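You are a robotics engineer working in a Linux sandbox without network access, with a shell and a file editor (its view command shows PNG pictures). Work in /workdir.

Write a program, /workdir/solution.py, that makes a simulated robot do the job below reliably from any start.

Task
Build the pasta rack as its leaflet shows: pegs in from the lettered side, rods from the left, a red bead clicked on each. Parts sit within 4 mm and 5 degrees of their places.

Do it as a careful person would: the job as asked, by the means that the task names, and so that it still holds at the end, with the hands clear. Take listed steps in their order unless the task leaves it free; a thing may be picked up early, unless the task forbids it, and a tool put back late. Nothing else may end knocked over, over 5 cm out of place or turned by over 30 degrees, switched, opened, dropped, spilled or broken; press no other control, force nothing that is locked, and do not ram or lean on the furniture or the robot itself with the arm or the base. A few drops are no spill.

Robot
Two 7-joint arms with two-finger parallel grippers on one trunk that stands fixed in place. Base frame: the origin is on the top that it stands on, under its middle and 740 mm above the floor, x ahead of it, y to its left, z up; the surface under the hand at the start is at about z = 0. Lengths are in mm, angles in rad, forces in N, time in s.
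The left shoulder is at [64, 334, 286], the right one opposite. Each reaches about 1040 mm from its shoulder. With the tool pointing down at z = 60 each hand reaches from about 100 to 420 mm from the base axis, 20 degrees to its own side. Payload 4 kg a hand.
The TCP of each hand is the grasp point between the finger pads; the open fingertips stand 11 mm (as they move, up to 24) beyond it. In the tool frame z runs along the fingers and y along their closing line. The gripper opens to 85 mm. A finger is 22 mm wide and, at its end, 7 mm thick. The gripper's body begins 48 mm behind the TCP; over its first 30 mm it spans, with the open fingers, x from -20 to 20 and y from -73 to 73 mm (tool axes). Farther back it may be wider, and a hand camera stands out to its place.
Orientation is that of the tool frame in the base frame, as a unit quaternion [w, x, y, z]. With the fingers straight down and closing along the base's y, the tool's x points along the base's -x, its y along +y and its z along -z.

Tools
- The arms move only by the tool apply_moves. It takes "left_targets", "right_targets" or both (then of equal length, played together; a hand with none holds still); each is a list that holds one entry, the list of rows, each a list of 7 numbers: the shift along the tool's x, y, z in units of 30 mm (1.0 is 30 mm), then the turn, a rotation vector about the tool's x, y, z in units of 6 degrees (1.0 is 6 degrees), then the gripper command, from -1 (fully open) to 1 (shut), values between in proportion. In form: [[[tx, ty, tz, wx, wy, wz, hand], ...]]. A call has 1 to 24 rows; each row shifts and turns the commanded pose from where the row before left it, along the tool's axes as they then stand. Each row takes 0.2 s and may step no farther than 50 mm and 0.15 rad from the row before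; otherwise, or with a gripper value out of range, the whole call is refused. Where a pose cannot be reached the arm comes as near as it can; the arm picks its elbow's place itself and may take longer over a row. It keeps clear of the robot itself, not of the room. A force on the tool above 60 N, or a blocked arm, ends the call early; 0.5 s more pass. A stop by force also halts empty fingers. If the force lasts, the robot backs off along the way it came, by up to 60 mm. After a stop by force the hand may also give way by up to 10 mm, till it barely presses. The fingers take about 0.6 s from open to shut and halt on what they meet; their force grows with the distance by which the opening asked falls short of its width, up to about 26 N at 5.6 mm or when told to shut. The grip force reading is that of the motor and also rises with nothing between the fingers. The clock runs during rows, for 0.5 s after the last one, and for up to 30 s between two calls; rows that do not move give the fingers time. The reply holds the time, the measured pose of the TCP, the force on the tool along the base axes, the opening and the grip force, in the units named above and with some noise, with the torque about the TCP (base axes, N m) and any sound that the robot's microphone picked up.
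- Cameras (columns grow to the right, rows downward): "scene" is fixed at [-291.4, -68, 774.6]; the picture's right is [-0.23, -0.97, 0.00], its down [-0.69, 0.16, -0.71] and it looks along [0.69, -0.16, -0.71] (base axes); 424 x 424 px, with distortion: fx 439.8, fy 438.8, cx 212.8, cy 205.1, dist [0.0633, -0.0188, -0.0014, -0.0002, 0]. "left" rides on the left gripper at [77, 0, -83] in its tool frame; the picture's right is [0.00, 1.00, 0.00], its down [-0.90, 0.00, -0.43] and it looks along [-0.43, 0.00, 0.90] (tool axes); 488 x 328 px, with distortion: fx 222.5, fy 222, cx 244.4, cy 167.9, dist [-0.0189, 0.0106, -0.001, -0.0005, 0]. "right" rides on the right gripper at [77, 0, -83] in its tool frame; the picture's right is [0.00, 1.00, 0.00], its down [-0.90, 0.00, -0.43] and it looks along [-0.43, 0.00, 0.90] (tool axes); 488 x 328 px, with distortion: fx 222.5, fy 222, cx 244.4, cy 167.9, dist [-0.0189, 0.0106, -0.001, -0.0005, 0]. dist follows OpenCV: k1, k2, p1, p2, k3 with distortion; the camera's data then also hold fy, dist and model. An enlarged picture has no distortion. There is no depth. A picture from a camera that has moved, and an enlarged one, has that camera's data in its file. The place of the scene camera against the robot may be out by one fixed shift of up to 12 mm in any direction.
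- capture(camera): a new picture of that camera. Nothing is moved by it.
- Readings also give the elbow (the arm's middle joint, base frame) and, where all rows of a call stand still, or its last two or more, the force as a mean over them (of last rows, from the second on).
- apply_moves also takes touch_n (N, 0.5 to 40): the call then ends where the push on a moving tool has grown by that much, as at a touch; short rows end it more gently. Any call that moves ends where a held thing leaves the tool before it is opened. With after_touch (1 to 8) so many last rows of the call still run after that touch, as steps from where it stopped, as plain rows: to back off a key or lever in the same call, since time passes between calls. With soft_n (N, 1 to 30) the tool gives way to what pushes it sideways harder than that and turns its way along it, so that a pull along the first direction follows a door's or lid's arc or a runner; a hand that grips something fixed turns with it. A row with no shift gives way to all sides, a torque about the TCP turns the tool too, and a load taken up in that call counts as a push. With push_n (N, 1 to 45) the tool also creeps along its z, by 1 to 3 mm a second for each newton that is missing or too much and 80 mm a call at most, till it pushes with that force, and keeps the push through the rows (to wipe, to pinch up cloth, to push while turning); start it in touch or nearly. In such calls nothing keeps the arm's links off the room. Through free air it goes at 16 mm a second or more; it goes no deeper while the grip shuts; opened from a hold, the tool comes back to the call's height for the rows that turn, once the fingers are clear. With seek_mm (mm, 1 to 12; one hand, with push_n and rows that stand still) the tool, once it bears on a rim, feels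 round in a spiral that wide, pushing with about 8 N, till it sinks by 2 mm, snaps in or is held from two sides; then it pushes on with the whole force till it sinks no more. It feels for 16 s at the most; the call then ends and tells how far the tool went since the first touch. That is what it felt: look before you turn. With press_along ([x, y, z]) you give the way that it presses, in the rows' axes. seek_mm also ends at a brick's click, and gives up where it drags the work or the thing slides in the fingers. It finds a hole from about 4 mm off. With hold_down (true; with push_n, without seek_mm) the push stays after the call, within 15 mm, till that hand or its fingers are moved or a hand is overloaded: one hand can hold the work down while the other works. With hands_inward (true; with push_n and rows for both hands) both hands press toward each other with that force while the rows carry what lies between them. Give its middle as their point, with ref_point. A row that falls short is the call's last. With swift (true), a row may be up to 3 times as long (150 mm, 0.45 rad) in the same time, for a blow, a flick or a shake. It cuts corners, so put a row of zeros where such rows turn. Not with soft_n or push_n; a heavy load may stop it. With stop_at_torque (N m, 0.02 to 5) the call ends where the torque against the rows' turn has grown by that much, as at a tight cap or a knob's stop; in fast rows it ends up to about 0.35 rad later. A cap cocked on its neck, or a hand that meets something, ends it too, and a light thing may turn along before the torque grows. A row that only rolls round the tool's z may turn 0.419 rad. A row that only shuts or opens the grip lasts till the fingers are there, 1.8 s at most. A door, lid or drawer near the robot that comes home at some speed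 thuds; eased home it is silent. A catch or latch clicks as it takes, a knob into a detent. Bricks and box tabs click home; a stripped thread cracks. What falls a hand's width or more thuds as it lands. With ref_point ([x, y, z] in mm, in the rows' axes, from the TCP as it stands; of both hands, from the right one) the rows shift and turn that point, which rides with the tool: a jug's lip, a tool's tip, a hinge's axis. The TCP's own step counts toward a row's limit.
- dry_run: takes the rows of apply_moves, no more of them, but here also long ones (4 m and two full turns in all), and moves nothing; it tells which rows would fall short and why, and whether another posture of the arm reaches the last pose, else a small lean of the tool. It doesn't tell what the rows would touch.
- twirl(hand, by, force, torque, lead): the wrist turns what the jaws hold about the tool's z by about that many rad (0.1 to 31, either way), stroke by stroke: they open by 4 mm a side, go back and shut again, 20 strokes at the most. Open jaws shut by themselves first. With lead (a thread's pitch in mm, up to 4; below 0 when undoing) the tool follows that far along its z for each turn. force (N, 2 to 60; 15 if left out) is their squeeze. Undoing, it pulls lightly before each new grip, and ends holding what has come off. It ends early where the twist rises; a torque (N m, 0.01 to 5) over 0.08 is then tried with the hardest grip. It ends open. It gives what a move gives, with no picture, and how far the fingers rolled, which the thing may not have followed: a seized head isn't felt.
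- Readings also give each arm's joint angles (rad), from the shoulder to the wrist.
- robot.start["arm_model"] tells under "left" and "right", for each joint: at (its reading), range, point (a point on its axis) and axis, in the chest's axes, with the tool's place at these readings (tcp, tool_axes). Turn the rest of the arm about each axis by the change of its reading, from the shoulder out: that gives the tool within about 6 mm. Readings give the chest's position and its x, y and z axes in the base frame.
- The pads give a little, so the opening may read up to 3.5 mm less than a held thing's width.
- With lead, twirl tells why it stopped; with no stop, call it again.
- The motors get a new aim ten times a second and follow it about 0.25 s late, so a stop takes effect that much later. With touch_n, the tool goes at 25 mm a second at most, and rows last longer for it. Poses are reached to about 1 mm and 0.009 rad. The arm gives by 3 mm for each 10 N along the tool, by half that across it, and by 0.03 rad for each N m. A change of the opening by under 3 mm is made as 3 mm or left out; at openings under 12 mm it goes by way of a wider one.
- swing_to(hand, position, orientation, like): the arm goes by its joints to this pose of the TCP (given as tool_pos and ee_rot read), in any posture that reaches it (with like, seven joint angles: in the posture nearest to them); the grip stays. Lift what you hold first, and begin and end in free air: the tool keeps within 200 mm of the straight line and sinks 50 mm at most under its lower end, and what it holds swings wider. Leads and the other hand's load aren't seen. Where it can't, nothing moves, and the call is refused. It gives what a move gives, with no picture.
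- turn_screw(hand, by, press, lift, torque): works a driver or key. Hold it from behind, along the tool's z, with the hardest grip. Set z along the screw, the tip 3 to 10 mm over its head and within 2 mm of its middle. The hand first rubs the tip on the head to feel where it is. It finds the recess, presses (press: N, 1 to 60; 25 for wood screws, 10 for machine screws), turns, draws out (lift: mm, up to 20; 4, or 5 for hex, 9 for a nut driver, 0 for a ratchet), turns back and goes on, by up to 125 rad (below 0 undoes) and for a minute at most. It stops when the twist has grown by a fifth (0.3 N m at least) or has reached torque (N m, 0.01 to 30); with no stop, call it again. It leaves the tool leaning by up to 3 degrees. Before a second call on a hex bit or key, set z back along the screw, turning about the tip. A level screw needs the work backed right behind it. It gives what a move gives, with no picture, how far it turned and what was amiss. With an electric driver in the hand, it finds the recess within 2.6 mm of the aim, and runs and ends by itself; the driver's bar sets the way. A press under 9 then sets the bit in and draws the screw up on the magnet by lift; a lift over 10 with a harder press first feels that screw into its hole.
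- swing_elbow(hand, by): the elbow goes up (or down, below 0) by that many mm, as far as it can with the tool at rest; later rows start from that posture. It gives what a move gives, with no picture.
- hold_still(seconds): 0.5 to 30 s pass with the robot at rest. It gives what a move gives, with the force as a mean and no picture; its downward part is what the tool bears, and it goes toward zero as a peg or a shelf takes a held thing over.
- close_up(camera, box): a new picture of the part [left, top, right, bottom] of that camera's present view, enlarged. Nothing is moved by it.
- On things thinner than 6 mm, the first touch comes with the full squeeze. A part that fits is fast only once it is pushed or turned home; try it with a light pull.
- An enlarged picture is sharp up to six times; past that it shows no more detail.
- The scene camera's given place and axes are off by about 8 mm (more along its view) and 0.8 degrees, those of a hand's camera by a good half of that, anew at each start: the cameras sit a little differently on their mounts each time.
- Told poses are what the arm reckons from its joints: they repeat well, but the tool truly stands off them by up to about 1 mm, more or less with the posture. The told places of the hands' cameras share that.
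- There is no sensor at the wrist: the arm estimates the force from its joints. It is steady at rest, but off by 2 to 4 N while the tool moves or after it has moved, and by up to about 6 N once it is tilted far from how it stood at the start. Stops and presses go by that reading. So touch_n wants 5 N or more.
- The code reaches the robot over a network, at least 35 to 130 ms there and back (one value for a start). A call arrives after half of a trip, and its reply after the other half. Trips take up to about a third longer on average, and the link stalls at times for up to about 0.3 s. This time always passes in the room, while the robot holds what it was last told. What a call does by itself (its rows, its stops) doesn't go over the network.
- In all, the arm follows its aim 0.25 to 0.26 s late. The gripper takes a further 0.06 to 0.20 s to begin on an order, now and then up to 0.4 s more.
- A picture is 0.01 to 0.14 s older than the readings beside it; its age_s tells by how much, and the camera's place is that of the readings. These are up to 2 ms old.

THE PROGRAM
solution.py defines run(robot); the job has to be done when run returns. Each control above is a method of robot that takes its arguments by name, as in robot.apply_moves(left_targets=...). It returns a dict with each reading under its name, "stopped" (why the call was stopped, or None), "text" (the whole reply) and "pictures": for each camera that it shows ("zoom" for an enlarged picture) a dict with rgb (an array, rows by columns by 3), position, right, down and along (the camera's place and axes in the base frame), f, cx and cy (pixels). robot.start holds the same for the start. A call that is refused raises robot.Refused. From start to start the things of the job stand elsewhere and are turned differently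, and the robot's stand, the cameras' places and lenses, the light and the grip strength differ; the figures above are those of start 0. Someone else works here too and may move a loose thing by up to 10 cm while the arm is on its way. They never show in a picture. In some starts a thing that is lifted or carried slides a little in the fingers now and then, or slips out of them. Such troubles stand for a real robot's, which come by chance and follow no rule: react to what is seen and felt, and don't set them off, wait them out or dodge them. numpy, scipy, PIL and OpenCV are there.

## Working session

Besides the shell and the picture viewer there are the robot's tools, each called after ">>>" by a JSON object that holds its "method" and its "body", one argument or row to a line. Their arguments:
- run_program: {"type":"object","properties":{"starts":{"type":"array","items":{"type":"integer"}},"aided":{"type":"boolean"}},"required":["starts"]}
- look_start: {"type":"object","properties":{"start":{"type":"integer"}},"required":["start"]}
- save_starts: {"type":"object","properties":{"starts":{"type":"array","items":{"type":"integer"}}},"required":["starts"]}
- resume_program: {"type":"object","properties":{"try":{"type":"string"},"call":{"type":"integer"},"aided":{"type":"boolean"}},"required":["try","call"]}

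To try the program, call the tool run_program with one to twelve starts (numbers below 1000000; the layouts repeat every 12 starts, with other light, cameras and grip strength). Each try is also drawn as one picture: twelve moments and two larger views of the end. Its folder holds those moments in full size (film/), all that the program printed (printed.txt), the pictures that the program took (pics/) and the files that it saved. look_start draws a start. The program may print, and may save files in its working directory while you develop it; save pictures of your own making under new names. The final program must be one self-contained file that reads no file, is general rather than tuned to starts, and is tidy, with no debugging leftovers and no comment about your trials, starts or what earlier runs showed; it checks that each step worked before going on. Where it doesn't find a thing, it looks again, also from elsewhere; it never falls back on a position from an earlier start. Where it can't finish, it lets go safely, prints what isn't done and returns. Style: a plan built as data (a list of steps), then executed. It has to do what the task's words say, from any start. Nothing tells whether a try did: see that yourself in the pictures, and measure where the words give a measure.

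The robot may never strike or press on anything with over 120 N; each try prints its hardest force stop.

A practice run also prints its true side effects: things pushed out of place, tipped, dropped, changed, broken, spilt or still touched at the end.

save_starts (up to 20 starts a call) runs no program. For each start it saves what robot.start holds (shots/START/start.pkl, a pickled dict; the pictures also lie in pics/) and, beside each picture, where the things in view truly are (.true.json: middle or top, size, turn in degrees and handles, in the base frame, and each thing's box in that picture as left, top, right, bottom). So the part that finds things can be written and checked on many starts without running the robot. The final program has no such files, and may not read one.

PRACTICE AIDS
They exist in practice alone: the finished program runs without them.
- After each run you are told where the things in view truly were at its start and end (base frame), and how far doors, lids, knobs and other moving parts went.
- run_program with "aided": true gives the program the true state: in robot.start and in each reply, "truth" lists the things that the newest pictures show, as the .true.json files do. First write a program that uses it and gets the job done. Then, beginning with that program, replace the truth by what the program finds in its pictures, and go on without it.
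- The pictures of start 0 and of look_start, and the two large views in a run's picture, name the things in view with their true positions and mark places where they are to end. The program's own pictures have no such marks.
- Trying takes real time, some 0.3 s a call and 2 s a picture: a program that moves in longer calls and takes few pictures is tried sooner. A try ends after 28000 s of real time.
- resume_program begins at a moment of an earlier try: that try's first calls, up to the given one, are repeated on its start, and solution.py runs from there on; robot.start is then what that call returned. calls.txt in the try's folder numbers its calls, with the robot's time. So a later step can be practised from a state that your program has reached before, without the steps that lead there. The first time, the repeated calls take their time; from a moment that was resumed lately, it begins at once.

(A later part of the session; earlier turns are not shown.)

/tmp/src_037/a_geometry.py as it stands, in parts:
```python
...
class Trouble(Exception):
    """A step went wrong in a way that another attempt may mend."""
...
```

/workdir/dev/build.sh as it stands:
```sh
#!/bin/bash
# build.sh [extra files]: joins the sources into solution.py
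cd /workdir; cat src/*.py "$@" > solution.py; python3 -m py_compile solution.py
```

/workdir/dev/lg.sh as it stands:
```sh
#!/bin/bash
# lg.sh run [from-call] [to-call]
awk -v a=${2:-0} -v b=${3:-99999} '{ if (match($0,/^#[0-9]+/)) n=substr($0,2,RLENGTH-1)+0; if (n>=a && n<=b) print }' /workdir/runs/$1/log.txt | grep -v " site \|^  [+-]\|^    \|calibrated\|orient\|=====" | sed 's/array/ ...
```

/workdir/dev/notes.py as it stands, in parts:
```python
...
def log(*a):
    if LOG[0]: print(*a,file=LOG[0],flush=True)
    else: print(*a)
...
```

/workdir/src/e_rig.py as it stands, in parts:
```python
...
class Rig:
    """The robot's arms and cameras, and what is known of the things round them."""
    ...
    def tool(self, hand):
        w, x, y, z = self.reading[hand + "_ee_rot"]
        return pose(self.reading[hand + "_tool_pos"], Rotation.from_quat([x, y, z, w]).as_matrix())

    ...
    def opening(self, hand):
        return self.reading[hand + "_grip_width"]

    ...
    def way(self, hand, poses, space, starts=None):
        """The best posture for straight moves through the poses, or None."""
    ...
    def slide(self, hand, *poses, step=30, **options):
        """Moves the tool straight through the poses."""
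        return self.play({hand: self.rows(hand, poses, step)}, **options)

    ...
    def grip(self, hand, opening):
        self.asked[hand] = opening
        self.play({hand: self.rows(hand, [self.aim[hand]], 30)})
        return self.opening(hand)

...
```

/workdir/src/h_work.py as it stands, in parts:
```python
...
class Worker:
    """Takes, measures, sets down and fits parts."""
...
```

```bash
cd /workdir; cat src/j_fit.py
```

```text
# ------------------------------------------------------------------ fitting the parts

NUDGES = ((0, 0), (0, 0), (2, 0), (-2, 0), (0, 1.3), (0, -1.3), (3.5, 0), (-3.5, 0))
FOOT_STAYS = (2, 2, 0, 0, 0, 1)
POST_SWAYS = (0.5, 0.5, 0.5, 0.8, 0.8, 1)
BAR_SWAYS = (3, 3, 0.8, 0.7, 0.7, 1.2)
SEATED = {"post": (0.5, 0.5, 1.5, 0.8, 0.8, 1), "peg": (0.8, 0.8, 2, 1, 1, 0), "bar": BAR_SWAYS,
          "rod": (1, 1, 3, 0.6, 1.2, 0), "bead": (1, 1, 2, 1, 1, 0)}
ROD_SAG = (52, 56, 88, 94, 116, 122), (0, -1.8, -1.8, 0, 0, 1.8)
ROD_STRAYS = (3, 3, 3, 0.5, 1.2, 0.5)


class Fitter:
    """Brings a held part into its seat on the rack."""

    def __init__(self, worker):
        self.worker, self.rig, self.planner = worker, worker.rig, worker.planner
        self.rack = {}
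        self.seats = {step.name: step.seat for step in FITTINGS}

    def seat(self, step):
        """Where a part belongs, going by where its mates were last seen."""
        mates = [self.rack[name].T for name in step.mates]
        nominal = self.rack["foot"].T @ step.seat
        if step.kind == "bar":
            return mates[0] @ shift(z=POST_LENGTH - BAR_SINK)
        if step.kind in ("rod", "bead"):
            left, right = (self.hole(step, side + " cross bar")[:3, 3] for side in HANDS)
            hole, x = (left, -SOCKET_X) if step.kind == "rod" else (right, SOCKET_X)
            return facing(hole, right - left, nominal[:3, 0]) @ shift(z=step.seat[0, 3] - x + BAR_SIDE)
        return nominal

    def goal(self, step, hand, short=0.0):
        """The tool's pose that holds the part so far short of its seat."""
        return self.seat(step) @ pose(-step.way * short) @ inv(self.rig.load[hand][1])

    def short(self, step, hand):
        """How far the held part is from its seat, along its way in."""
        return -(inv(self.seat(step)) @ self.rig.sighted(hand) @ self.rig.load[hand][1])[:3, 3] @ step.way

    def approach(self, step, hand, grasp):
        """Brings a held part before its seat, spun as little as may be from what was planned."""
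        rig, (part, H) = self.rig, self.rig.load[hand]
        choices = [(spin, inv(H @ spin)) for spin in sorted(alike(step.kind, pose()), key=lambda spin: -spin[0, 0])]
        if np.less(apart(inv(H), grasp.G), (3, 4)).all():
            choices.insert(1, (pose(), grasp.G))
        for spin, G in choices:
            way = self.planner.fit_way(step, hand, grasp._replace(G=G), self.seat(step), rig.things, list(self.rack.values()), rig.fixed(hand))
            if way:
                break
        else:
            raise Trouble("no way to the seat of the %s" % step.name)
        rig.load[hand], self.worker.grasped[hand] = (part, H @ spin), self.worker.grasped[hand] @ spin
        rig.travel(way)
        if step.kind == "peg":
            self.worker.mind_ground(hand, way.poses[0][:3, 3])
        return way

    def eye_socket(self, step, hand):
        """Holds the part before its socket and measures both."""
        rig, foot = self.rig, self.rack["foot"]
        rig.slide(hand, self.goal(step, hand, step.depth + STANDOFF[step.kind]), step=10)
        view = rig.look(hand, carry(foot.T, [(step.seat[0, 3] + x, y, z) for x in (-30, 30) for y in (-50, 35) for z in (18, 80)]))
        if not self.worker.measure(view, foot, FOOT_STAYS):
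            raise Trouble("the foot is not where it was")
        self.worker.measure_held(hand, view)

    def eye_post(self, step, hand):
        """Holds the bar beside the top of its post and measures both."""
        rig, post = self.rig, self.rack[step.mates[0]]
        top = post.T @ shift(z=POST_LENGTH)
        marks = carry(top, [(x, y, z) for x in (-12, 12) for y in (-18, 18) for z in (0, -30)])
        above = self.goal(step, hand, step.depth + 15)
        beside = [moved(above, top[:3, :2] @ (x * np.sign(step.seat[0, 3]), y)) for x in (48, 62) for y in range(-90, 91, 15)]
        rig.slide(hand, max(beside, key=lambda T: rig.would_see(hand, carry(inv(T), marks), rig.opening(hand), rig.load[hand]).sum()
                            - apart(T, above)[0] / 200), step=15)
        view = rig.look(hand, marks, 20)
        if not self.worker.measure(view, post, POST_SWAYS, self.rack["foot"].T @ self.seats[step.mates[0]]):
            raise Trouble("the %s is not where it was" % step.mates[0])
        self.worker.measure_held(hand)
        rig.slide(hand, self.goal(step, hand, step.depth + 12), step=12)

    def before(self, step, hand, short, nudge):
        """Brings the part's leading end into line, so far short of its seat, but for a nudge across and along the closing line."""
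        rig, goal, way = self.rig, self.goal(step, hand, short), self.seat(step)[:3, 2]
        lead = carry(rig.load[hand][1], {"peg": PEG_SHANK, "rod": ROD_SHAFT}.get(step.kind, 0) * Z)
        across = unit(np.cross(way, goal[:3, 1])) if abs(way @ goal[:3, 1]) < 0.7 else goal[:3, 0]
        return rig.settle(hand, moved(goal, nudge[0] * across + nudge[1] * np.cross(across, way)), lead)

    def at_home(self, step, hand):
        """Whether a held bar has gone onto its post, rather than given way in the fingers."""
        self.worker.measure_held(hand)
        return self.short(step, hand) < 4 and apart(self.seat(step), self.rig.sighted(hand) @ self.rig.load[hand][1])[1] < 4

    def sink(self, step, hand, trail):
        """Lowers a post or bar gently into its seat, and starts afresh where it meets the rim."""
        rig, eye = self.rig, self.eye_socket if step.kind == "post" else self.eye_post
        for nudge in NUDGES:
            eye(step, hand)
            way = self.seat(step)[:3, :3] @ step.way
            start = self.before(step, hand, step.depth + 3, nudge)
            for touch in (9, 14):
                rig.slide(hand, moved(start, way * (step.depth + 7)), step=3, touch_n=touch)
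                short = self.short(step, hand)
                note("sink %.1f" % short, rig, hand)
                if not 2 <= short <= step.depth - 4:
                    break
            if short < 2 and (step.kind == "post" or self.at_home(step, hand)):
                return
            rig.slide(hand, moved(start, -way * 9), step=6)
        raise Trouble("the %s does not go in" % step.name)

    def track(self, hand):
        foot = self.rack["foot"]
        return self.see_foot(self.rig.look(hand, carry(foot.T, corners(foot.shape)), 40))

    def see_foot(self, view):
        """Measures the foot in a view; what stands on it is taken to have moved with it."""
        foot = self.rack["foot"]
        was = foot.T
        seen = self.worker.measure(view, foot, FOOT_STAYS)
        for name, part in self.rack.items():
            followed = foot.T @ inv(was) @ part.T
            strays = [np.linalg.norm(T[:3, 3] - (foot.T @ self.seats.get(name, pose()))[:3, 3]) for T in (followed, part.T)]
            part.T = followed if part is not foot and strays[0] < strays[1] + 1 else part.T
        return seen

    def hole(self, step, name):
        return self.rack[name].T @ shift(-BAR_SIDE, step.seat[1, 3], BAR_HOLE_Z)

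    def eye_bar(self, hand, name, more=np.zeros((0, 3))):
        """Measures a cross bar in a picture that also shows some more points."""
        bar = self.rack[name]
        view = self.rig.look(hand, np.vstack([carry(bar.T, corners(bar.shape)), more]), 25)
        if not self.worker.measure(view, bar, BAR_SWAYS, self.rack["foot"].T @ self.seats[name], BAR_HOLE_Z * Z):
            raise Trouble("the %s is not where it was" % name)
        return view

    def mouth(self, step):
        """How far a peg or rod is from its seat when its tip reaches the hole."""
        if step.kind == "peg":
            return step.depth
        return ROD_SHAFT - (inv(self.seat(step)) @ self.hole(step, step.mates[0]))[2, 3]

    def eye_hole(self, step, hand):
        """Measures what the held peg or rod is to go into."""
        if step.kind == "rod":
            return self.eye_bar(hand, step.mates[0], carry(self.seat(step), [(0, 0, ROD_SHAFT - self.mouth(step) - 50)]))
        if not self.track(hand):
            raise Trouble("the foot is not where it was")

    def eye_rod(self, step, hand, own, avoid):
        """Measures the held rod against its bar, in the hand's own view and from aside with the other hand's camera."""
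        rig, helper, name = self.rig, other(hand), step.mates[0]
        bar, hole, (rod, H) = self.rack[name], self.hole(step, name), rig.load[hand]
        rod.T = rig.sighted(hand) @ H
        marks = np.vstack([carry(rod.T, [(0, 0, ROD_SHAFT), (0, 0, ROD_SHAFT - 35)]), carry(bar.T, [(0, y, BAR_HEIGHT) for y in (-105, 105)])])

        def dislike(axes, along):
            x, y, z = (along @ hole[:3, :3]).T
            return 3 * abs(abs(y) - 0.75) + abs(x) + 100 * ((x < -0.55) | (abs(y) < 0.45))

        if not rig.watch(helper, marks, (240, 300), slopes=(30, 40, 55), avoid=avoid, dislike=dislike):
            return
        aside = rig.look(helper, np.vstack([carry(bar.T, corners(bar.shape)), marks]), 25)
        aside.slack = Loose(pose(), (3, 3, 3, 0.3, 0.3, 0.3))
        sight = Sight(aside, bar.shape, lambda: aside.of(bar.T), self.worker.screens(aside, bar))
        matched, tool = fit([sight], [aside.slack]), rig.sighted(hand)
        note("aside", "bar", sight, aside.slack, matched)

        def sights(loose):
            return [Sight(view, rod.shape, lambda view=view: view.of(tool @ loose.T), self.worker.screens(view, rod)) for view in (own, aside)]

        held, result = best_fit(sights, [(0.02 * abs(pitch), Loose(H, ROD_STRAYS, self.worker.pinch[hand], (0, 0, 0, 0, pitch, 0)))
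                                         for pitch in (0, -1.5, 1.5, -3, 3)], 0.8)
        note("own", "rod", sights(held)[0], held, result); note("aside", "rod", sights(held)[1], held, result)
        note("tip shift", carry(inv(hole) @ tool @ held.T, ROD_SHAFT * Z) - carry(inv(hole) @ tool @ H, ROD_SHAFT * Z))
        if matched.good and result.good:
            rig.load[hand], self.worker.grasped[hand] = (rod, held.T), held.T

    def upright(self, step, hand):
        """Measures what a peg or rod is going into, and tells whether that still stands as it should."""
        try:
            self.eye_hole(step, hand)
        except Trouble:
            return False
        return abs(self.rack[step.mates[0]].T[2, 0]) < np.radians(1.8)

    def advance(self, step, hand, start):
        """Pushes a peg or rod in from 3 mm before its hole, and tells whether it went in or pushed the rack along."""
        way, stride, inside = self.seat(step)[:3, 2], 15, -3
        for _ in range(8):
            start = moved(start, stride * way)
            self.rig.slide(hand, start, step=4, touch_n=10)
            note("pushed", self.rig, hand)
            if not self.upright(step, hand):
                return False
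            short = self.short(step, hand)
            note("inside", np.array([inside + stride, self.mouth(step) - short, short]))
            if self.mouth(step) - short < inside + stride - 6.5:
                return False
            if short < 1.5 or stride < 8:
                return short < 4
            inside = self.mouth(step) - short
            stride = min(short, 42 if inside > 18 else 13)
        return False

    def thread(self, step, hand, trail):
        """Feeds a peg or rod into its hole. The rack is too light for the arm to feel a miss, so the camera watches."""
        rig = self.rig
        for attempt, nudge in enumerate(NUDGES):
            if step.action == "thread" or attempt:
                self.track(hand)
            rig.slide(hand, rig.trimmed(hand, self.goal(step, hand, self.mouth(step) + STANDOFF[step.kind])), step=6, touch_n=10)
            view = self.eye_hole(step, hand)
            as_taken = self.worker.measure_held(hand, view)
            if step.kind == "rod" and (attempt == 1 or not as_taken):
                self.eye_rod(step, hand, view, rig.body(hand, trail[::2]))
            start = self.before(step, hand, self.mouth(step) + 3, nudge)
            if self.advance(step, hand, start):
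                return
            rig.slide(hand, moved(start, -9 * self.seat(step)[:3, 2]), step=4)
            self.eye_hole(step, hand)
        raise Trouble("%s does not go into the %s" % (step.name, step.mates[0]))

    def hang(self, step):
        """Reckons with a partly threaded rod's hanging askew in the left bar, and gives the pose of the hole's middle."""
        rod, middle = self.rack[step.name], self.seat(step._replace(seat=self.seats[step.name])) @ shift(z=BAR_SIDE)
        behind = -(inv(middle) @ rod.T)[2, 3]
        rod.T = middle @ turn(Y, np.interp(behind, *ROD_SAG)) @ shift(z=-behind)
        return middle

    def regrip(self, step):
        """Grips a half threaded rod beyond the left bar."""
        rig, rod = self.rig, self.rack[step.name]
        middle = self.hang(step)
        found = self.planner.feeding(rod, self.seat(step), rig.things)
        if not found:
            raise Trouble("no way to feed %s home" % step.name)
        way, grasp = found
        hand = way.hand
        rig.grip(hand, grasp.opening)
        rig.travel(way)
        rig.call("hold_still", seconds=0.5)
        view = rig.look(hand, carry(rod.T, [(0, 0, ROD_SHAFT + 10), (0, 0, ROD_SHAFT - 100)]), 25)
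        if not self.worker.measure(view, rod, (0, 1, 2, 1, 0, 0), rod.T, carry(inv(rod.T), middle[:3, 3]), LENGTHWISE):
            raise Trouble("%s is not where it was" % step.name)
        at = rig.trimmed(hand, rod.T @ grasp.G)
        rig.slide(hand, moved(at, 25 * Z), step=15)
        if rig.slide(hand, at, step=5, touch_n=10):
            rig.slide(hand, moved(at, 55 * Z))
            raise Trouble("the fingers met something on their way to %s" % step.name)
        self.worker.close(hand, rod, grasp)
        return way, grasp

    def back(self, step, helper, avoid):
        """Sets the helper's shut fingertips against the rod's head, far enough to take up the left post's play."""
        rig, rod, feed = self.rig, self.rack[step.mates[0]], step._replace(kind="rod", seat=self.seats[step.mates[0]])
        way = self.planner.pressing(helper, rod.T @ shift(z=-ROD_HEAD), rig.things, avoid)
        if not way:
            raise Trouble("no way to hold %s against its bead" % step.mates[0])
        G = inv(rod.T) @ way.poses[1]
        rig.grip(helper, 0)
        rig.travel(way)
        rig.call("hold_still", seconds=0.5)
        self.eye_bar(helper, "left cross bar")
        rod.T = self.seat(feed)
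        rod.T = rod.T @ shift(z=max((inv(rod.T) @ self.rack["foot"].T @ feed.seat)[2, 3] + 3, 0.5))
        rig.slide(helper, rig.trimmed(helper, rod.T @ shift(z=-15) @ G), step=10)
        rig.slide(helper, rig.trimmed(helper, rod.T @ G), step=3, touch_n=8)
        note("backed", rig, helper)
        self.eye_bar(helper, "left cross bar")

    def press(self, step, hand):
        """Presses a bead that sits on its rod's tip till it snaps, while the other hand holds its ground; tells whether it did."""
        rig, helper, along = self.rig, other(hand), self.seat(step)[:3, 2]
        ground = rig.tool(helper)[:3, 3]
        for _ in range(14):
            if "snap" in rig.heard or rig.force(hand) @ along > 45 or self.short(step, hand) < -9:
                break
            yielded = np.clip((ground - rig.tool(helper)[:3, 3]) @ along, -1.2, 1.2)
            rig.play({h: rig.rows(h, [moved(rig.aim[h], along * (sign * 1.5 + yielded))], 5, 2) for h, sign in ((hand, -1), (helper, 1))})
            note("press %.1f" % self.short(step, hand), rig, hand); note("   other", rig, helper)
        snapped = "snap" in rig.heard
        rig.play({h: rig.rows(h, [moved(rig.aim[h], along * (along @ (rig.tool(h) - rig.aim[h])[:3, 3]))], 5, 3) for h in HANDS})
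        note("eased %.1f" % self.short(step, hand), rig, hand)
        return snapped

    def click(self, step, hand, trail):
        """Sets a bead on its rod's tip and presses it home against the other hand's fingertips."""
        rig, helper, rod = self.rig, other(hand), self.rack[step.mates[0]]
        as_taken = rig.load[hand][1]
        self.track(hand)
        self.back(step, helper, rig.body(hand, trail[::2]))
        try:
            for nudge in NUDGES:
                rig.slide(hand, self.goal(step, hand, step.depth + STANDOFF["bead"]), step=10)
                self.worker.measure_held(hand, self.eye_bar(hand, "right cross bar"))
                if not np.less(apart(rig.load[hand][1], as_taken), (3, 8)).all():
                    raise Trouble("%s has shifted in the fingers" % step.name)
                clear = carry(inv(self.seat(step)) @ rod.T, ROD_SHAFT * Z)[2] + 5
                start, rig.heard = self.before(step, hand, clear, nudge), ""
                rig.slide(hand, moved(start, (2 - clear) * self.seat(step)[:3, 2]), step=2, touch_n=6)
                note("set %.1f of %.1f" % (self.short(step, hand), clear - 5), rig, hand)
                if self.short(step, hand) < clear - 14 and self.press(step, hand):
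                    return
            raise Trouble("%s does not click home" % step.name)
        finally:
            rig.slide(helper, moved(rig.aim[helper], -35 * rod.T[:3, 2]), step=12)

    def see_part(self, step, view):
        """Measures a fitted part in a view, and tells whether it shows in its seat."""
        part, seat, pivot = self.rack[step.name], self.seat(step), np.zeros(3)
        if step.kind == "bar":
            seat, pivot = self.rack["foot"].T @ step.seat, BAR_HOLE_Z * Z
        if step.kind == "rod" and step.action == "thread":
            pivot = (inv(seat) @ self.hang(step))[:3, 3]
        was, seen = part.T, self.worker.measure(view, part, SEATED[step.kind], seat, pivot)
        note("seated " + step.name, (seen, untwist(inv(self.seat(step)) @ part.T), untwist(inv(self.rack["foot"].T @ step.seat) @ part.T)))
        if step.kind == "rod" and step.action == "thread":
            part.T = was
        elif step.kind not in ("post", "bar"):
            part.T = seat @ shift(z=np.clip((inv(seat) @ part.T)[2, 3], -2, 2))
        return seen

    def back_out(self, step, hand):
        """Draws a held part clear of its seat, if it is in it; a rod that was being fed goes back halfway."""
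        rig, seat = self.rig, self.seat(step)
        clear = ROD_SHAFT - ROD_FIRST if step.action == "feed" else (self.mouth(step) if step.kind == "rod" else step.depth) + 25
        inside = clear - self.short(step, hand)
        if inside > 0 and np.linalg.norm(carry(inv(seat) @ rig.sighted(hand) @ rig.load[hand][1], np.zeros(3))[:2]) < 15:
            rig.slide(hand, moved(rig.aim[hand], -inside * seat[:3, :3] @ step.way), step=4, touch_n=15)
```

```bash
cd /workdir; W=190 dev/lg.sh 040_start42 899 960 | head -90; sed -n 1,5p runs/040_start42/calls.txt | cut -c1-200
```

```text
#899 STEP bead 1 click 1279.9
#899 fetch bead 1 ('right', 15, ([ 1., -4., 29.]), ([ 427., -309., 10.]))
#904 measure bead sup 0.00 0.01 n 76 [ 0. 0. -0. 0. 0. 0.] 
#904 TROUBLE the bead is not where it was
#913 gone bead (([ 255.92, -171.9 , 10.5 ]), Fit(support=(0.012985865002330302), weakest=(0.09099325273502842), count=109))
#913 gone bead (([ 227.1 , -395.98, 10.5 ]), Fit(support=(0.4093388560092375), weakest=(0.4352087304420336), count=72))
#913 gone bead (([ 228.57, -317.39, 10.5 ]), Fit(support=(0.5131265106420639), weakest=(0.48468192414941963), count=226))
#943 measure foot sup 0.23 0.11 n 533 [ 1.13 0.66 -0. 0. 0. 1.03] 
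#946 measure foot sup 0.20 0.04 n 417 [-0.2 13.74 -0. 0. 0. 4.1 ] WIDE
#950 measure foot sup 0.18 0.08 n 611 [-1.23 -0.34 -0. 0. 0. 1.38] 
#955 measure foot sup 0.37 0.11 n 307 [-14.48 -0.52 -0. 0. 0. -2.36] WIDE
1 1.5 s apply_moves
2 4.9 s swing_to
3 8.2 s swing_to
4 11.5 s swing_to
5 14.8 s swing_to
```

View /workdir/runs/040_start42/film.png

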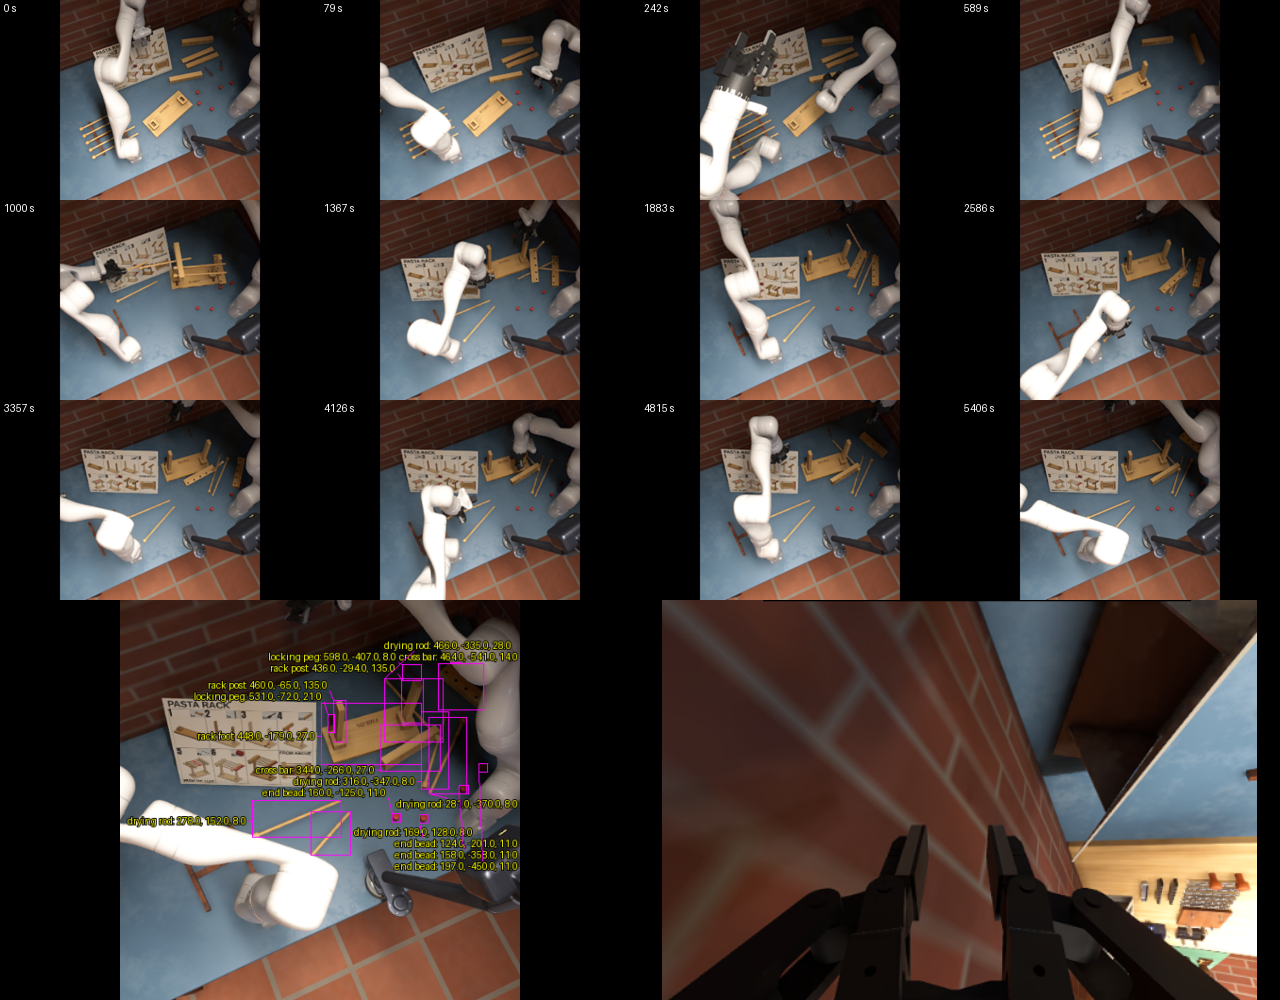

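```bash
cd /workdir; cat src/e_rig.py; cat dev/notes.py | head -60
```

```text
# ------------------------------------------------------------------ driving the robot

OPEN, LONGEST_HOP = 85.0, 0.9
Way = namedtuple("Way", "hand poses trail cost")


class Rig:
    """The robot's arms and cameras, and what is known of the things round them."""

    def __init__(self, robot):
        self.robot, self.reading, self.heard = robot, robot.start, ""
        chest = pose(robot.start["chest position"], Rotation.from_matrix(np.array(robot.start["chest axes"]).T).as_matrix())
        self.arms = {hand: Arm(robot.start["arm_model"][hand], chest) for hand in HANDS}
        self.mounts = {hand: Loose(np.eye(4), (5, 5, 12, 0.6, 0.6, 0.6)) for hand in HANDS}
        self.lens = {hand: inv(self.tool(hand)) @ View(robot.start["pictures"][hand], None).told for hand in HANDS}
        for lens in self.lens.values():
            lens[1, 3] = 0.0
        self.aim = {hand: self.tool(hand) for hand in HANDS}
        self.bias = {hand: np.eye(4) for hand in HANDS}
        self.asked = {hand: OPEN for hand in HANDS}
        self.load = {hand: None for hand in HANDS}
        self.things, self.walls, self.edges, self.busy = [], [], [], set()
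        self.random = np.random.default_rng(0)

    # readings

    def tool(self, hand):
        w, x, y, z = self.reading[hand + "_ee_rot"]
        return pose(self.reading[hand + "_tool_pos"], Rotation.from_quat([x, y, z, w]).as_matrix())

    def sighted(self, hand):
        """The tool's pose as its camera reckons it."""
        return self.tool(hand) @ self.bias[hand]

    def joints(self, hand):
        return np.array(self.reading[hand + "_joint angles"])

    def opening(self, hand):
        return self.reading[hand + "_grip_width"]

    def force(self, hand):
        return np.array(self.reading[hand + "_wrist_force"])

    def call(self, name, **arguments):
        self.reading = getattr(self.robot, name)(**arguments)
        self.heard += "".join(line for line in self.reading["text"].splitlines() if line.startswith("heard"))
        return self.reading["stopped"]

    # room

    def body(self, hand, q=None):
        """The balls that fill an arm with its load, as it stands or in the given postures."""
        q = self.joints(hand)[None] if q is None else q
        borne = np.vstack([hand_balls(self.opening(hand)), filling_balls(self.load[hand])])
        centres, radii = self.arms[hand].balls(q, borne)
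        return np.column_stack([centres.reshape(-1, 3), np.tile(radii, len(q))])

    def fixed(self, hand):
        """The other arm's balls, if it is busy and can't make room."""
        return self.body(other(hand)) if other(hand) in self.busy else NO_BALLS

    def space(self, hand, opening=None, load=None, things=None, mates=(), partner=NO_BALLS):
        """The room for one arm among things; partner holds the other arm's balls, if it is to count."""
        held = [entry[0] for entry in (load, *self.load.values()) if entry]
        things = [thing for thing in (self.things if things is None else things) if thing not in held]
        boxes, touched = (boxes_of(thing for thing in things if (thing in mates) == wanted) for wanted in (False, True))
        column = self.arms[other(hand)].column
        others = [TRUNK, BEHIND_TRUNK, column, column[-1] + (0, 0, 45, -5), partner]
        opening = self.opening(hand) if opening is None else opening
        return Space(self.arms[hand], hand_balls(opening), filling_balls(load), boxes, touched, self.walls, np.vstack(others))

    def way(self, hand, poses, space, starts=None):
        """The best posture for straight moves through the poses, or None."""
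        trail, cost = space.follow(poses, starts)
        if not len(trail):
            return None
        arm = self.arms[hand]
        elbow = arm.balls(trail[:, 0], np.zeros((0, 4)))[0][:, 6]
        cost = cost + (arm.shoulder[2] + arm.upper - elbow[:, 2]) / 300
        cost = cost + 0.3 * np.abs(trail[:, 0] - self.joints(hand)).max(1) + 0.1 * np.abs(trail[:, 0, [0, 2, 4]]).sum(1)
        return Way(hand, poses, trail[cost.argmin()], cost.min())

    # moves

    def rows(self, hand, poses, step, count=None):
        rows, now = [], self.aim[hand]
        for target in poses:
            far, angle = apart(now, target)
            steps, start = count or int(max(far / step, angle / min(6, step / 4))) + 1, now
            for k in range(steps):
                new = glide(start, target, (k + 1) / steps)
                d = untwist(inv(now) @ new)
                rows.append(([float(v) for v in np.r_[d[:3] / 30, d[3:] / 6, 1 - 2 * self.asked[hand] / OPEN]], new))
                now = new
        return rows

    def play(self, rows, **options):
        """Plays each hand's rows together, and tells why they were stopped, if they were."""
        for k in range(0, len(next(iter(rows.values()))), 24):
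            targets = {hand + "_targets": [[row for row, _ in part[k:k + 24]]] for hand, part in rows.items()}
            stopped = self.call("apply_moves", **targets, **options)
            for hand, part in rows.items():
                aim = part[k:k + 24][-1][1]
                astray = stopped or "push_n" in options or apart(aim, self.tool(hand))[0] > 15
                self.aim[hand] = self.tool(hand) if astray else aim
            if stopped and "left the tool" in stopped:
                raise Trouble("a part slipped out of the fingers")
            if stopped:
                return stopped
        return None

    def slide(self, hand, *poses, step=30, **options):
        """Moves the tool straight through the poses."""
        return self.play({hand: self.rows(hand, poses, step)}, **options)

    def trimmed(self, hand, T):
        """The aim that brings the tool, as its camera reckons it, to T."""
        return T @ inv(self.bias[hand])

    def settle(self, hand, T, point):
        """Moves the tool to T, and shifts it till a point that rides on it is where T puts it."""
        aim = self.trimmed(hand, T)
        for _ in range(4):
            self.slide(hand, aim, step=6)
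            error = carry(T, point) - carry(self.sighted(hand), point)
            if np.linalg.norm(error) < 0.55:
                break
            aim = moved(aim, np.clip(error, -3, 3) * 0.8)
        return self.aim[hand]

    def grip(self, hand, opening):
        self.asked[hand] = opening
        self.play({hand: self.rows(hand, [self.aim[hand]], 30)})
        return self.opening(hand)

    def swing(self, hand, T, q):
        x, y, z, w = Rotation.from_matrix(T[:3, :3]).as_quat()
        stopped = self.call("swing_to", hand=hand, position=[float(v) for v in T[:3, 3]],
                            orientation=[float(v) for v in (w, x, y, z)], like=[float(v) for v in q])
        self.aim[hand] = self.tool(hand) if stopped else T
        return stopped

    def crowding(self, hand, q, balls):
        """How much an arm, in a posture, is in the way of the balls."""
        body = self.body(hand, q[None])
        gaps = ball_gaps(body[:, :3], body[:, 3], balls)
        return np.maximum(BERTH + 15 - gaps[2:], 0).max() + 10 * np.maximum(15 - gaps, 0).max()

    def travel(self, way, clear=NO_BALLS):
        """Takes an arm through free air to a way's first pose; the other arm makes room for it and for the balls given."""
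        hand, partner, route = way.hand, other(way.hand), None
        if partner not in self.busy:
            route = self.space(hand, load=self.load[hand]).route(self.joints(hand), way.trail[0], self.random)
            swept = [np.linspace(a, b, int(np.abs(b - a).max() / 0.12) + 2) for a, b in zip(route or [], (route or [])[1:])]
            needed = np.vstack([self.body(hand, way.trail[::2]), clear])
            self.park(partner, needed, self.body(hand, np.vstack(swept)) if swept else NO_BALLS)
        if not self.reach(hand, way.trail[0], way.poses[0], route):
            raise Trouble("no clear route for the %s arm" % hand)

    def park(self, hand, needed=None, wanted=NO_BALLS):
        """Puts an arm up, out of the way of the needed balls and, if it can be, of the wanted ones; unless it is so already."""
        arm, now = self.arms[hand], self.joints(hand)
        choices = np.array([(a, b * sign, 0 if sign > 0 else np.sign(now[2]) * 2.8, c, now[4] / 2, d, now[6])
                            for a in np.linspace(-2.8, 2.8, 15) for b in (-0.6, -0.3, 0.15, 0.5) for sign in (1, -1)
                            for c in (0.9, 1.5) for d in (1.2, -1.2)])
        space = self.space(hand, load=self.load[hand], partner=self.body(other(hand)))

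        def cost(q):
            crowding = 0 if needed is None else self.crowding(hand, q, needed) + min(self.crowding(hand, q, wanted), 60)
            return crowding / 6 + np.abs(q - now).max() + 0.3 * np.abs(q - now).sum()

        if needed is None or cost(now) > 1:
            choices = choices[(space.clearance(choices) > 29) & (arm.tool(choices)[:, 2, 3] > 400)]
            for q in sorted([*choices] + [now] * (needed is not None), key=cost)[:6]:
                if q is now or self.reach(hand, q, arm.tool(q[None])[0]):
                    return
            raise Trouble("no place to rest the %s arm" % hand)

    def reach(self, hand, q, end, route=None):
        """Brings an arm to a posture, by the given route if that is clear; tells whether it got there."""
        for margins in ((22, BERTH), (22, 20), (12, 8)):
            space = self.space(hand, load=self.load[hand], partner=self.body(other(hand)))
            route = space.route(self.joints(hand), q, self.random, margins, route)
            if route and self.follow(hand, route, end, space):
                return True
            route = None
        return False

    def follow(self, hand, route, end, space):
        """Swings along a route in hops, shorter ones where they are refused; tells whether the arm kept to it."""
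        arm, now, longest = self.arms[hand], route[0], LONGEST_HOP
        for corner in route[1:]:
            while now is not corner:
                q = space.hop(now, corner, longest)
                try:
                    stopped = self.swing(hand, end if q is route[-1] else arm.tool(q[None])[0], q)
                except self.robot.Refused:
                    note("refused", self, hand, q)
                    longest = min(np.abs(q - now).max() / 1.9, 0.25)
                    if longest < 0.03:
                        return False
                    continue
                if stopped:
                    raise Trouble("the %s arm was stopped on its way: %s" % (hand, stopped))
                if np.abs(self.joints(hand) - q).max() > 0.25: note("astray", self, hand, q)
                if np.abs(self.joints(hand) - q).max() > 0.5:
                    return False
                now, longest = q, min(1.3 * longest, LONGEST_HOP)
        return True

    # pictures

    def view(self, picture, hand):
        """The view for a picture just taken, by a hand's camera or else by the fixed one."""
        balls = [self.body(h)[:LIMB_BALLS if h == hand else None] for h in HANDS] + [TRUNK] + [arm.column for arm in self.arms.values()]
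        if hand not in HANDS:
            return View(picture, Loose(pose(), np.zeros(6)), balls=np.vstack(balls))
        view = View(picture, self.mounts[hand], hand, self.lens[hand], self.opening(hand), np.vstack(balls))
        self.bias[hand] = shift(*(inv(self.tool(hand)) @ view.tool)[:3, 3])
        return view

    def would_see(self, hand, points, opening, load=None):
        """Which points, given in the tool's frame, the hand's camera sees past its fingers and its load."""
        lens, whole = self.lens[hand] @ self.mounts[hand].T, View(self.robot.start["pictures"][hand], None)
        shows = whole.inside(whole.pixels(carry(inv(lens), points)), 15)
        boxes = finger_boxes(opening) + (placed_boxes(load[0].shape, load[1]) if load else [])
        return shows & ~behind_boxes(lens[:3, 3], points, boxes, 1.5)

    def look(self, hand, points=None, border=15):
        """A picture from a hand's camera, enlarged to the given points with a border in mm."""
        if points is not None:
            whole = View(self.robot.start["pictures"][hand], None)
            points = np.linspace(points, np.mean(points, 0), 6).reshape(-1, 3)
            seen = carry(inv(self.tool(hand) @ self.lens[hand] @ self.mounts[hand].T), points)
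            uv = whole.pixels(seen)
            uv, pad = uv[uv[:, 0] > -1e3], border * whole.f[0] / max(np.median(seen[:, 2]), 50)
            if len(uv):
                size = np.array([whole.width, whole.height])
                low, high = np.clip(uv.min(0) - pad, 0, size), np.clip(uv.max(0) + pad, 0, size)
                span = size * np.clip(((high - low) / size).max(), 0.2, 1)
                low = np.clip((low + high - span) / 2, 0, size - span)
                if span[0] < 0.9 * size[0]:
                    box = [int(v) for v in np.r_[low, low + span]]
                    return self.view(self.robot.close_up(camera=hand, box=box)["pictures"]["zoom"], hand)
        return self.view(self.robot.capture(camera=hand)["pictures"][hand], hand)

    def eye(self, hand):
        return carry(self.tool(hand), self.lens[hand][:3, 3])

    def in_view(self, hand, T, q, points, balls):
        """Whether the hand's camera would see all the points from the tool pose T, past the robot and the leaflet."""
        eye = carry(T, self.lens[hand][:3, 3])
        balls = [balls, TRUNK] + [arm.column for arm in self.arms.values()] + ([] if q is None else [self.body(hand, q[None])[:LIMB_BALLS]])
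        hidden = behind_balls(eye, points, np.vstack(balls)) | behind_boxes(eye, points, boxes_of(t for t in self.things if t.kind == "leaflet"))
        return not hidden.any() and self.would_see(hand, carry(inv(T), points), self.opening(hand), self.load[hand]).all()

    def vantage(self, hand, points, distances, slopes=(45, 60, 75, 89), avoid=NO_BALLS, dislike=lambda axes, along: 0):
        """The way to a pose from which the hand's camera sees the points, or None.

        dislike rates the camera's axes and its lines of sight, many at once; the arm keeps clear of the balls to avoid.
        """
        fixed, now, middle = self.fixed(hand), self.tool(hand), (points.min(0) + points.max(0)) / 2
        space = self.space(hand, load=self.load[hand], partner=np.vstack([fixed, avoid + (0, 0, 0, 10)]))
        eyes = [(turn(Z, bearing) @ turn(Y, 90 + slope), distance) for slope in slopes for distance in distances
                for bearing in range(0, 360, 30 if slope < 80 else 360)]
        aims = [(turn(Z, roll) @ turn(X, -14) @ turn(Y, aside) @ inv(self.lens[hand] @ self.mounts[hand].T), abs(aside) / 100)
                for roll in range(0, 360, 45) for aside in (0, -24, 24)]
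        poses = np.array([pose(middle) @ T @ shift(z=-distance) for T, distance in eyes])[:, None] @ np.array([T for T, _ in aims])
        costs = np.add.outer([distance / min(distances) for _, distance in eyes], [cost for _, cost in aims])
        poses, stretch, ways = poses.reshape(-1, 4, 4), self.arms[hand].stretch(poses).ravel(), []
        costs = costs.ravel() + stretch + np.linalg.norm(poses[:, :3, 3] - now[:3, 3], axis=1) / 600
        costs += (3 - (poses[:, :3, :3] * now[:3, :3]).sum((1, 2))) / 5 + dislike((poses @ self.lens[hand])[:, :3, :3], unit(
            middle - (poses @ self.lens[hand])[:, :3, 3]))
        usable = np.nonzero((stretch < 1) & (costs < 50))[0]
        usable = usable[space.tool_clearance(poses[usable]) > 20] if len(usable) else usable
        for k in usable[np.argsort(costs[usable])]:
            way = self.in_view(hand, poses[k], None, points, fixed) and self.way(hand, [poses[k]], space)
            if way and self.in_view(hand, poses[k], way.trail[0], points, fixed):
                ways.append(way._replace(cost=way.cost + 2 * costs[k]))
            if len(ways) == 6:
                break
        return min(ways, key=lambda way: way.cost, default=None)

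    def watch(self, hand, points, distances, **options):
        """Brings the hand's camera to where it sees the points, and tells whether there is such a place."""
        way = self.vantage(hand, points, distances, **options)
        if not way:
            return False
        lines = np.linspace(points, carry(way.poses[0], self.lens[hand][:3, 3]), 8).reshape(-1, 3)
        self.travel(way, np.column_stack([lines, np.full(len(lines), 10)]))
        self.call("hold_still", seconds=0.5)
        return True


RIG=[None]; LOG=[None]
def log(*a):
    if LOG[0]: print(*a,file=LOG[0],flush=True)
    else: print(*a)
def say(rig,tag,hand):
    r=rig.reading
    txt=[l for l in r['text'].splitlines() if not l.startswith(('left_','right_','chest','clock','stopped')) and 'joints allow' not in l]
    log('#%d %s t=%.1f pos'%(rig.robot.n,tag,r['clock']),rig.tool(hand)[:3,3],'F',rig.force(hand),'open',rig.opening(hand),r[hand+'_grasp_force'],'|',r['stopped'],'|',txt)
def note(tag,a,b=None,c=None,r=None):
    rig=RIG[0]
    if b is None: log('#%d'%(rig.robot.n if rig else 0),tag,a)
    elif tag=='cand': log('  %s %s mid'%('+' if r[1] else '-',a.kind),a.middle.round(1),'yaw %.1f mark %.2f score %.2f sup %.2f %.2f'%(heading(a.T[:3,0] if a.T[2,2]>.9 else a.T[:3,2]),b,c,*r[0][:2]))
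    elif tag=='calibrated':
        log('calibrated',untwist(a.T),'sup %.2f %.2f'%r[:2],' '.join('%s%d'%(s.view.hand[0],100*np.mean((np.abs(s.errors())<1.2)*(s.trust>.3))) for s in b))
        for h,m in c.items(): log('   ',h,m.d,m.doubt)
    elif isinstance(b,(Sight,list)):
        if rig: overlay(rig,b if isinstance(b,list) else [b],tag+'_'+a)
        log('#%d %s %s sup %.2f %.2f n %d'%(rig.robot.n if rig else 0,tag,a,*r),c.d,'WIDE'*int(c.leeway.max()>9))
    elif c is not None: log('#%d'%a.robot.n,tag,b,a.joints(b),'->',c,a.tool(b)[:3,3],a.arms[b].tool(c[None])[0,:3,3])
    else: say(a,tag,b)
```

```bash
cd /workdir; for f in runs/03[3-9]_start*/log.txt; do grep -n "TROUBLE.*\(slipped\|left the tool\|made out\)" $f | while IFS=: read n rest; do echo "$(basename $(dirname $f)) $(head -n $n $f | grep -E ' (grip|lifted) t=' | tail -1 | cut -c1-60) || $(head -n $n $f | grep -E ' (fetch|move) ' | tail -1 | cut -c1-24) || $(echo $rest | cut -c1-60)"; done; done
```

```text
035_start3 #114 grip t=291.2 pos [177.  168.8  44.1] F [ 2.1 -0.6  0.6] || #106 move ('foot', 'righ || #116 TROUBLE a part slipped out of the fingers
035_start7 #157 lifted t=361.9 pos [ 224.2 -120.3   98.2] F [ 2.1 -0.1  || #145 fetch left peg ('le || #176 TROUBLE the peg can't be made out in the fingers
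037_start14 #678 lifted t=1207.0 pos [ 509.1 -359.9  109.8] F [-1.4  0.9 || #668 move ('bar', 'right || #680 TROUBLE the right arm was stopped on its way: stopped (
037_start17 #439 lifted t=806.6 pos [ 421.1 -226.2  109.1] F [-1.4 -1.2  || #427 fetch right cross b || #442 TROUBLE the left arm was stopped on its way: stopped (l
037_start17 #1471 lifted t=2798.4 pos [ 60.2 179.6  97.1] F [0.8 0.3 2.3 || #1461 move ('bead', 'rig || #1475 TROUBLE the right arm was stopped on its way: stopped 
037_start18 #121 lifted t=282.3 pos [ 373.8 -142.7  109.6] F [-2.3 -0.1  || #108 move ('bar', 'right || #122 TROUBLE the bar can't be made out in the fingers
037_start21 #635 lifted t=1036.0 pos [ 470.2 -269.4   99.9] F [-0.9  0.2 || #624 fetch bead 1 ('righ || #650 TROUBLE the bead can't be made out in the fingers
037_start21 #693 lifted t=1109.1 pos [ 261.7 -147.9  101.1] F [-0.5 -0.4 || #683 fetch bead 1 ('righ || #709 TROUBLE the bead can't be made out in the fingers
037_start21 #782 lifted t=1244.1 pos [163.3 -93.7  98.9] F [ 0.5 -0.5 -1 || #766 fetch bead 1 ('righ || #799 TROUBLE the bead can't be made out in the fingers
037_start21 #886 lifted t=1384.8 pos [ 469.4 -268.4   99.8] F [-0.6 -1.  || #876 fetch bead 1 ('righ || #902 TROUBLE the bead can't be made out in the fingers
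037_start21 #953 lifted t=1481.2 pos [ 469.5 -269.3   99.4] F [-1.3 -1.2 || #943 fetch bead 1 ('righ || #968 TROUBLE the bead can't be made out in the fingers
037_start21 #1021 lifted t=1579.5 pos [ 512.2 -273.7   99.6] F [ 0.  -0. || #1011 fetch bead 1 ('rig || #1037 TROUBLE the bead can't be made out in the fingers
037_start21 #1099 lifted t=1690.2 pos [ 513.4 -275.2   99.3] F [-0.3 -2. || #1089 fetch bead 1 ('rig || #1116 TROUBLE the bead can't be made out in the fingers
037_start23 #312 grip t=609.2 pos [ 240.4 -225.2   39.6] F [-0.6  1.1  1 || #304 move ('bar', 'left' || #314 TROUBLE a part slipped out of the fingers
038_start27 #128 lifted t=303.5 pos [ 540.1 -139.9   97.1] F [-0.9  0.   || #117 fetch left post ('r || #138 TROUBLE the post can't be made out in the fingers
038_start27 #164 lifted t=368.1 pos [ 601.  -218.5   97. ] F [1.  1.5 0. || #154 fetch left post ('r || #190 TROUBLE the post can't be made out in the fingers
038_start27 #164 lifted t=368.1 pos [ 601.  -218.5   97. ] F [1.  1.5 0. || #154 fetch left post ('r || #194 TROUBLE the right arm was stopped on its way: stopped (
038_start29 #203 lifted t=465.3 pos [606.5  29.6  96. ] F [-2.9  1.3 -1. || #184 fetch left post ('l || #216 TROUBLE the post can't be made out in the fingers
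038_start29 #244 lifted t=537.0 pos [603.9  49.6  96.3] F [-2.2 -1.2 -2. || #234 fetch left post ('l || #255 TROUBLE the post can't be made out in the fingers
038_start29 #281 lifted t=598.7 pos [605.3  51.   96.9] F [-0.9  1.2 -0. || #271 fetch left post ('l || #292 TROUBLE the post can't be made out in the fingers
038_start29 #320 lifted t=666.4 pos [604.1  50.1  96.4] F [-0.8  0.8 -0. || #310 fetch left post ('l || #333 TROUBLE the post can't be made out in the fingers
038_start29 #358 lifted t=731.3 pos [603.5  49.7  96.8] F [-0.6  0.7 -0. || #348 fetch left post ('l || #369 TROUBLE the post can't be made out in the fingers
038_start29 #395 lifted t=795.0 pos [604.3  50.2  97. ] F [-1.9  1.   0. || #385 fetch left post ('l || #400 TROUBLE the left arm was stopped on its way: stopped (l
038_start29 #496 lifted t=1018.8 pos [403.9  33.7  96.2] F [ 0.2  0.5 -2 || #481 fetch left post ('l || #509 TROUBLE the post can't be made out in the fingers
038_start32 #151 lifted t=348.7 pos [ 550.2 -118.3   94.4] F [-0.2  1.   || #139 fetch left post ('r || #162 TROUBLE the post can't be made out in the fingers
038_start32 #186 lifted t=404.5 pos [ 599.2 -173.6   94.8] F [ 0.6  1.1  || #176 fetch left post ('r || #201 TROUBLE the post can't be made out in the fingers
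038_start32 #224 lifted t=466.1 pos [ 554.8 -173.9   95.1] F [ 0.4 -0.1  || #214 fetch left post ('r || #235 TROUBLE the post can't be made out in the fingers
038_start32 #259 lifted t=524.7 pos [ 554.1 -173.5   94.9] F [-0.6  0.   || #249 fetch left post ('r || #271 TROUBLE the post can't be made out in the fingers
038_start32 #294 lifted t=581.7 pos [ 554.1 -174.8   95.3] F [-0.6  0.8  || #284 fetch left post ('r || #307 TROUBLE the post can't be made out in the fingers
038_start32 #330 lifted t=638.5 pos [ 554.1 -173.2   94.9] F [-0.6  0.1  || #320 fetch left post ('r || #342 TROUBLE the post can't be made out in the fingers
038_start32 #365 lifted t=695.2 pos [ 553.5 -174.2   94.4] F [-0.2  0.1  || #355 fetch left post ('r || #376 TROUBLE the post can't be made out in the fingers
038_start32 #399 lifted t=753.4 pos [ 554.5 -175.    95.3] F [-1.1  1.4  || #389 fetch left post ('r || #412 TROUBLE the post can't be made out in the fingers
039_start40 #827 lifted t=1170.3 pos [237.5 -43.7  97.4] F [ 0.6 -0.5  0 || #815 fetch bead 3 ('righ || #831 TROUBLE the right arm was stopped on its way: stopped (
039_start40 #871 lifted t=1229.6 pos [ 177.7 -144.2  100.2] F [0.8 0.2 0 || #859 fetch bead 3 ('righ || #873 TROUBLE the right arm was stopped on its way: stopped (
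039_start42 #753 grip t=1082.1 pos [ 188.2 -138.2   29.4] F [-0.1  0.7   || #740 fetch bead 1 ('righ || #755 TROUBLE a part slipped out of the fingers
```

```bash
cd /workdir; cat > dev/y3.py <<'EOF'

# stress test: the hand lets go of its load on purpose now and then
CHAOS={'bead':0.45,'peg':0.3,'rod':0.15,'bar':0.25,'post':0.25,'foot':0}
_rng=[None]; _count={}
_take=Worker.take
def _drop(rig,hand):
    log('#%d DROP'%rig.robot.n,rig.load[hand][0].kind,rig.tool(hand)[:3,3])
    rig.grip(hand,rig.opening(hand)+16); rig.slide(hand,rig.aim[hand]); rig.grip(hand,0)
    raise Trouble('a part slipped out of the fingers (test)')
def take(self,thing,way,T,grasp):
    if _rng[0] is None: _rng[0]=np.random.default_rng(int(abs(self.rig.robot.start['left_tool_pos'][0]*1000+self.rig.mounts['left'].d[0]*1e5)))
    _count[way.hand]=None
    _take(self,thing,way,T,grasp)
    if _rng[0].random()<CHAOS[thing.kind]:
        _count[way.hand]=int(_rng[0].integers(0,4))
        if _count[way.hand]==0: _count[way.hand]=None; _drop(self.rig,way.hand)
Worker.take=take
_swing=Rig.swing
def swing(self,hand,T,q):
    r=_swing(self,hand,T,q)
    if self.load[hand] and _count.get(hand):
        _count[hand]-=1
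        if not _count[hand]: _drop(self,hand)
    return r
Rig.swing=swing
EOF
dev/build.sh dev/proto.py dev/notes.py dev/y2.py dev/y3.py
```

```text
(no output)
```

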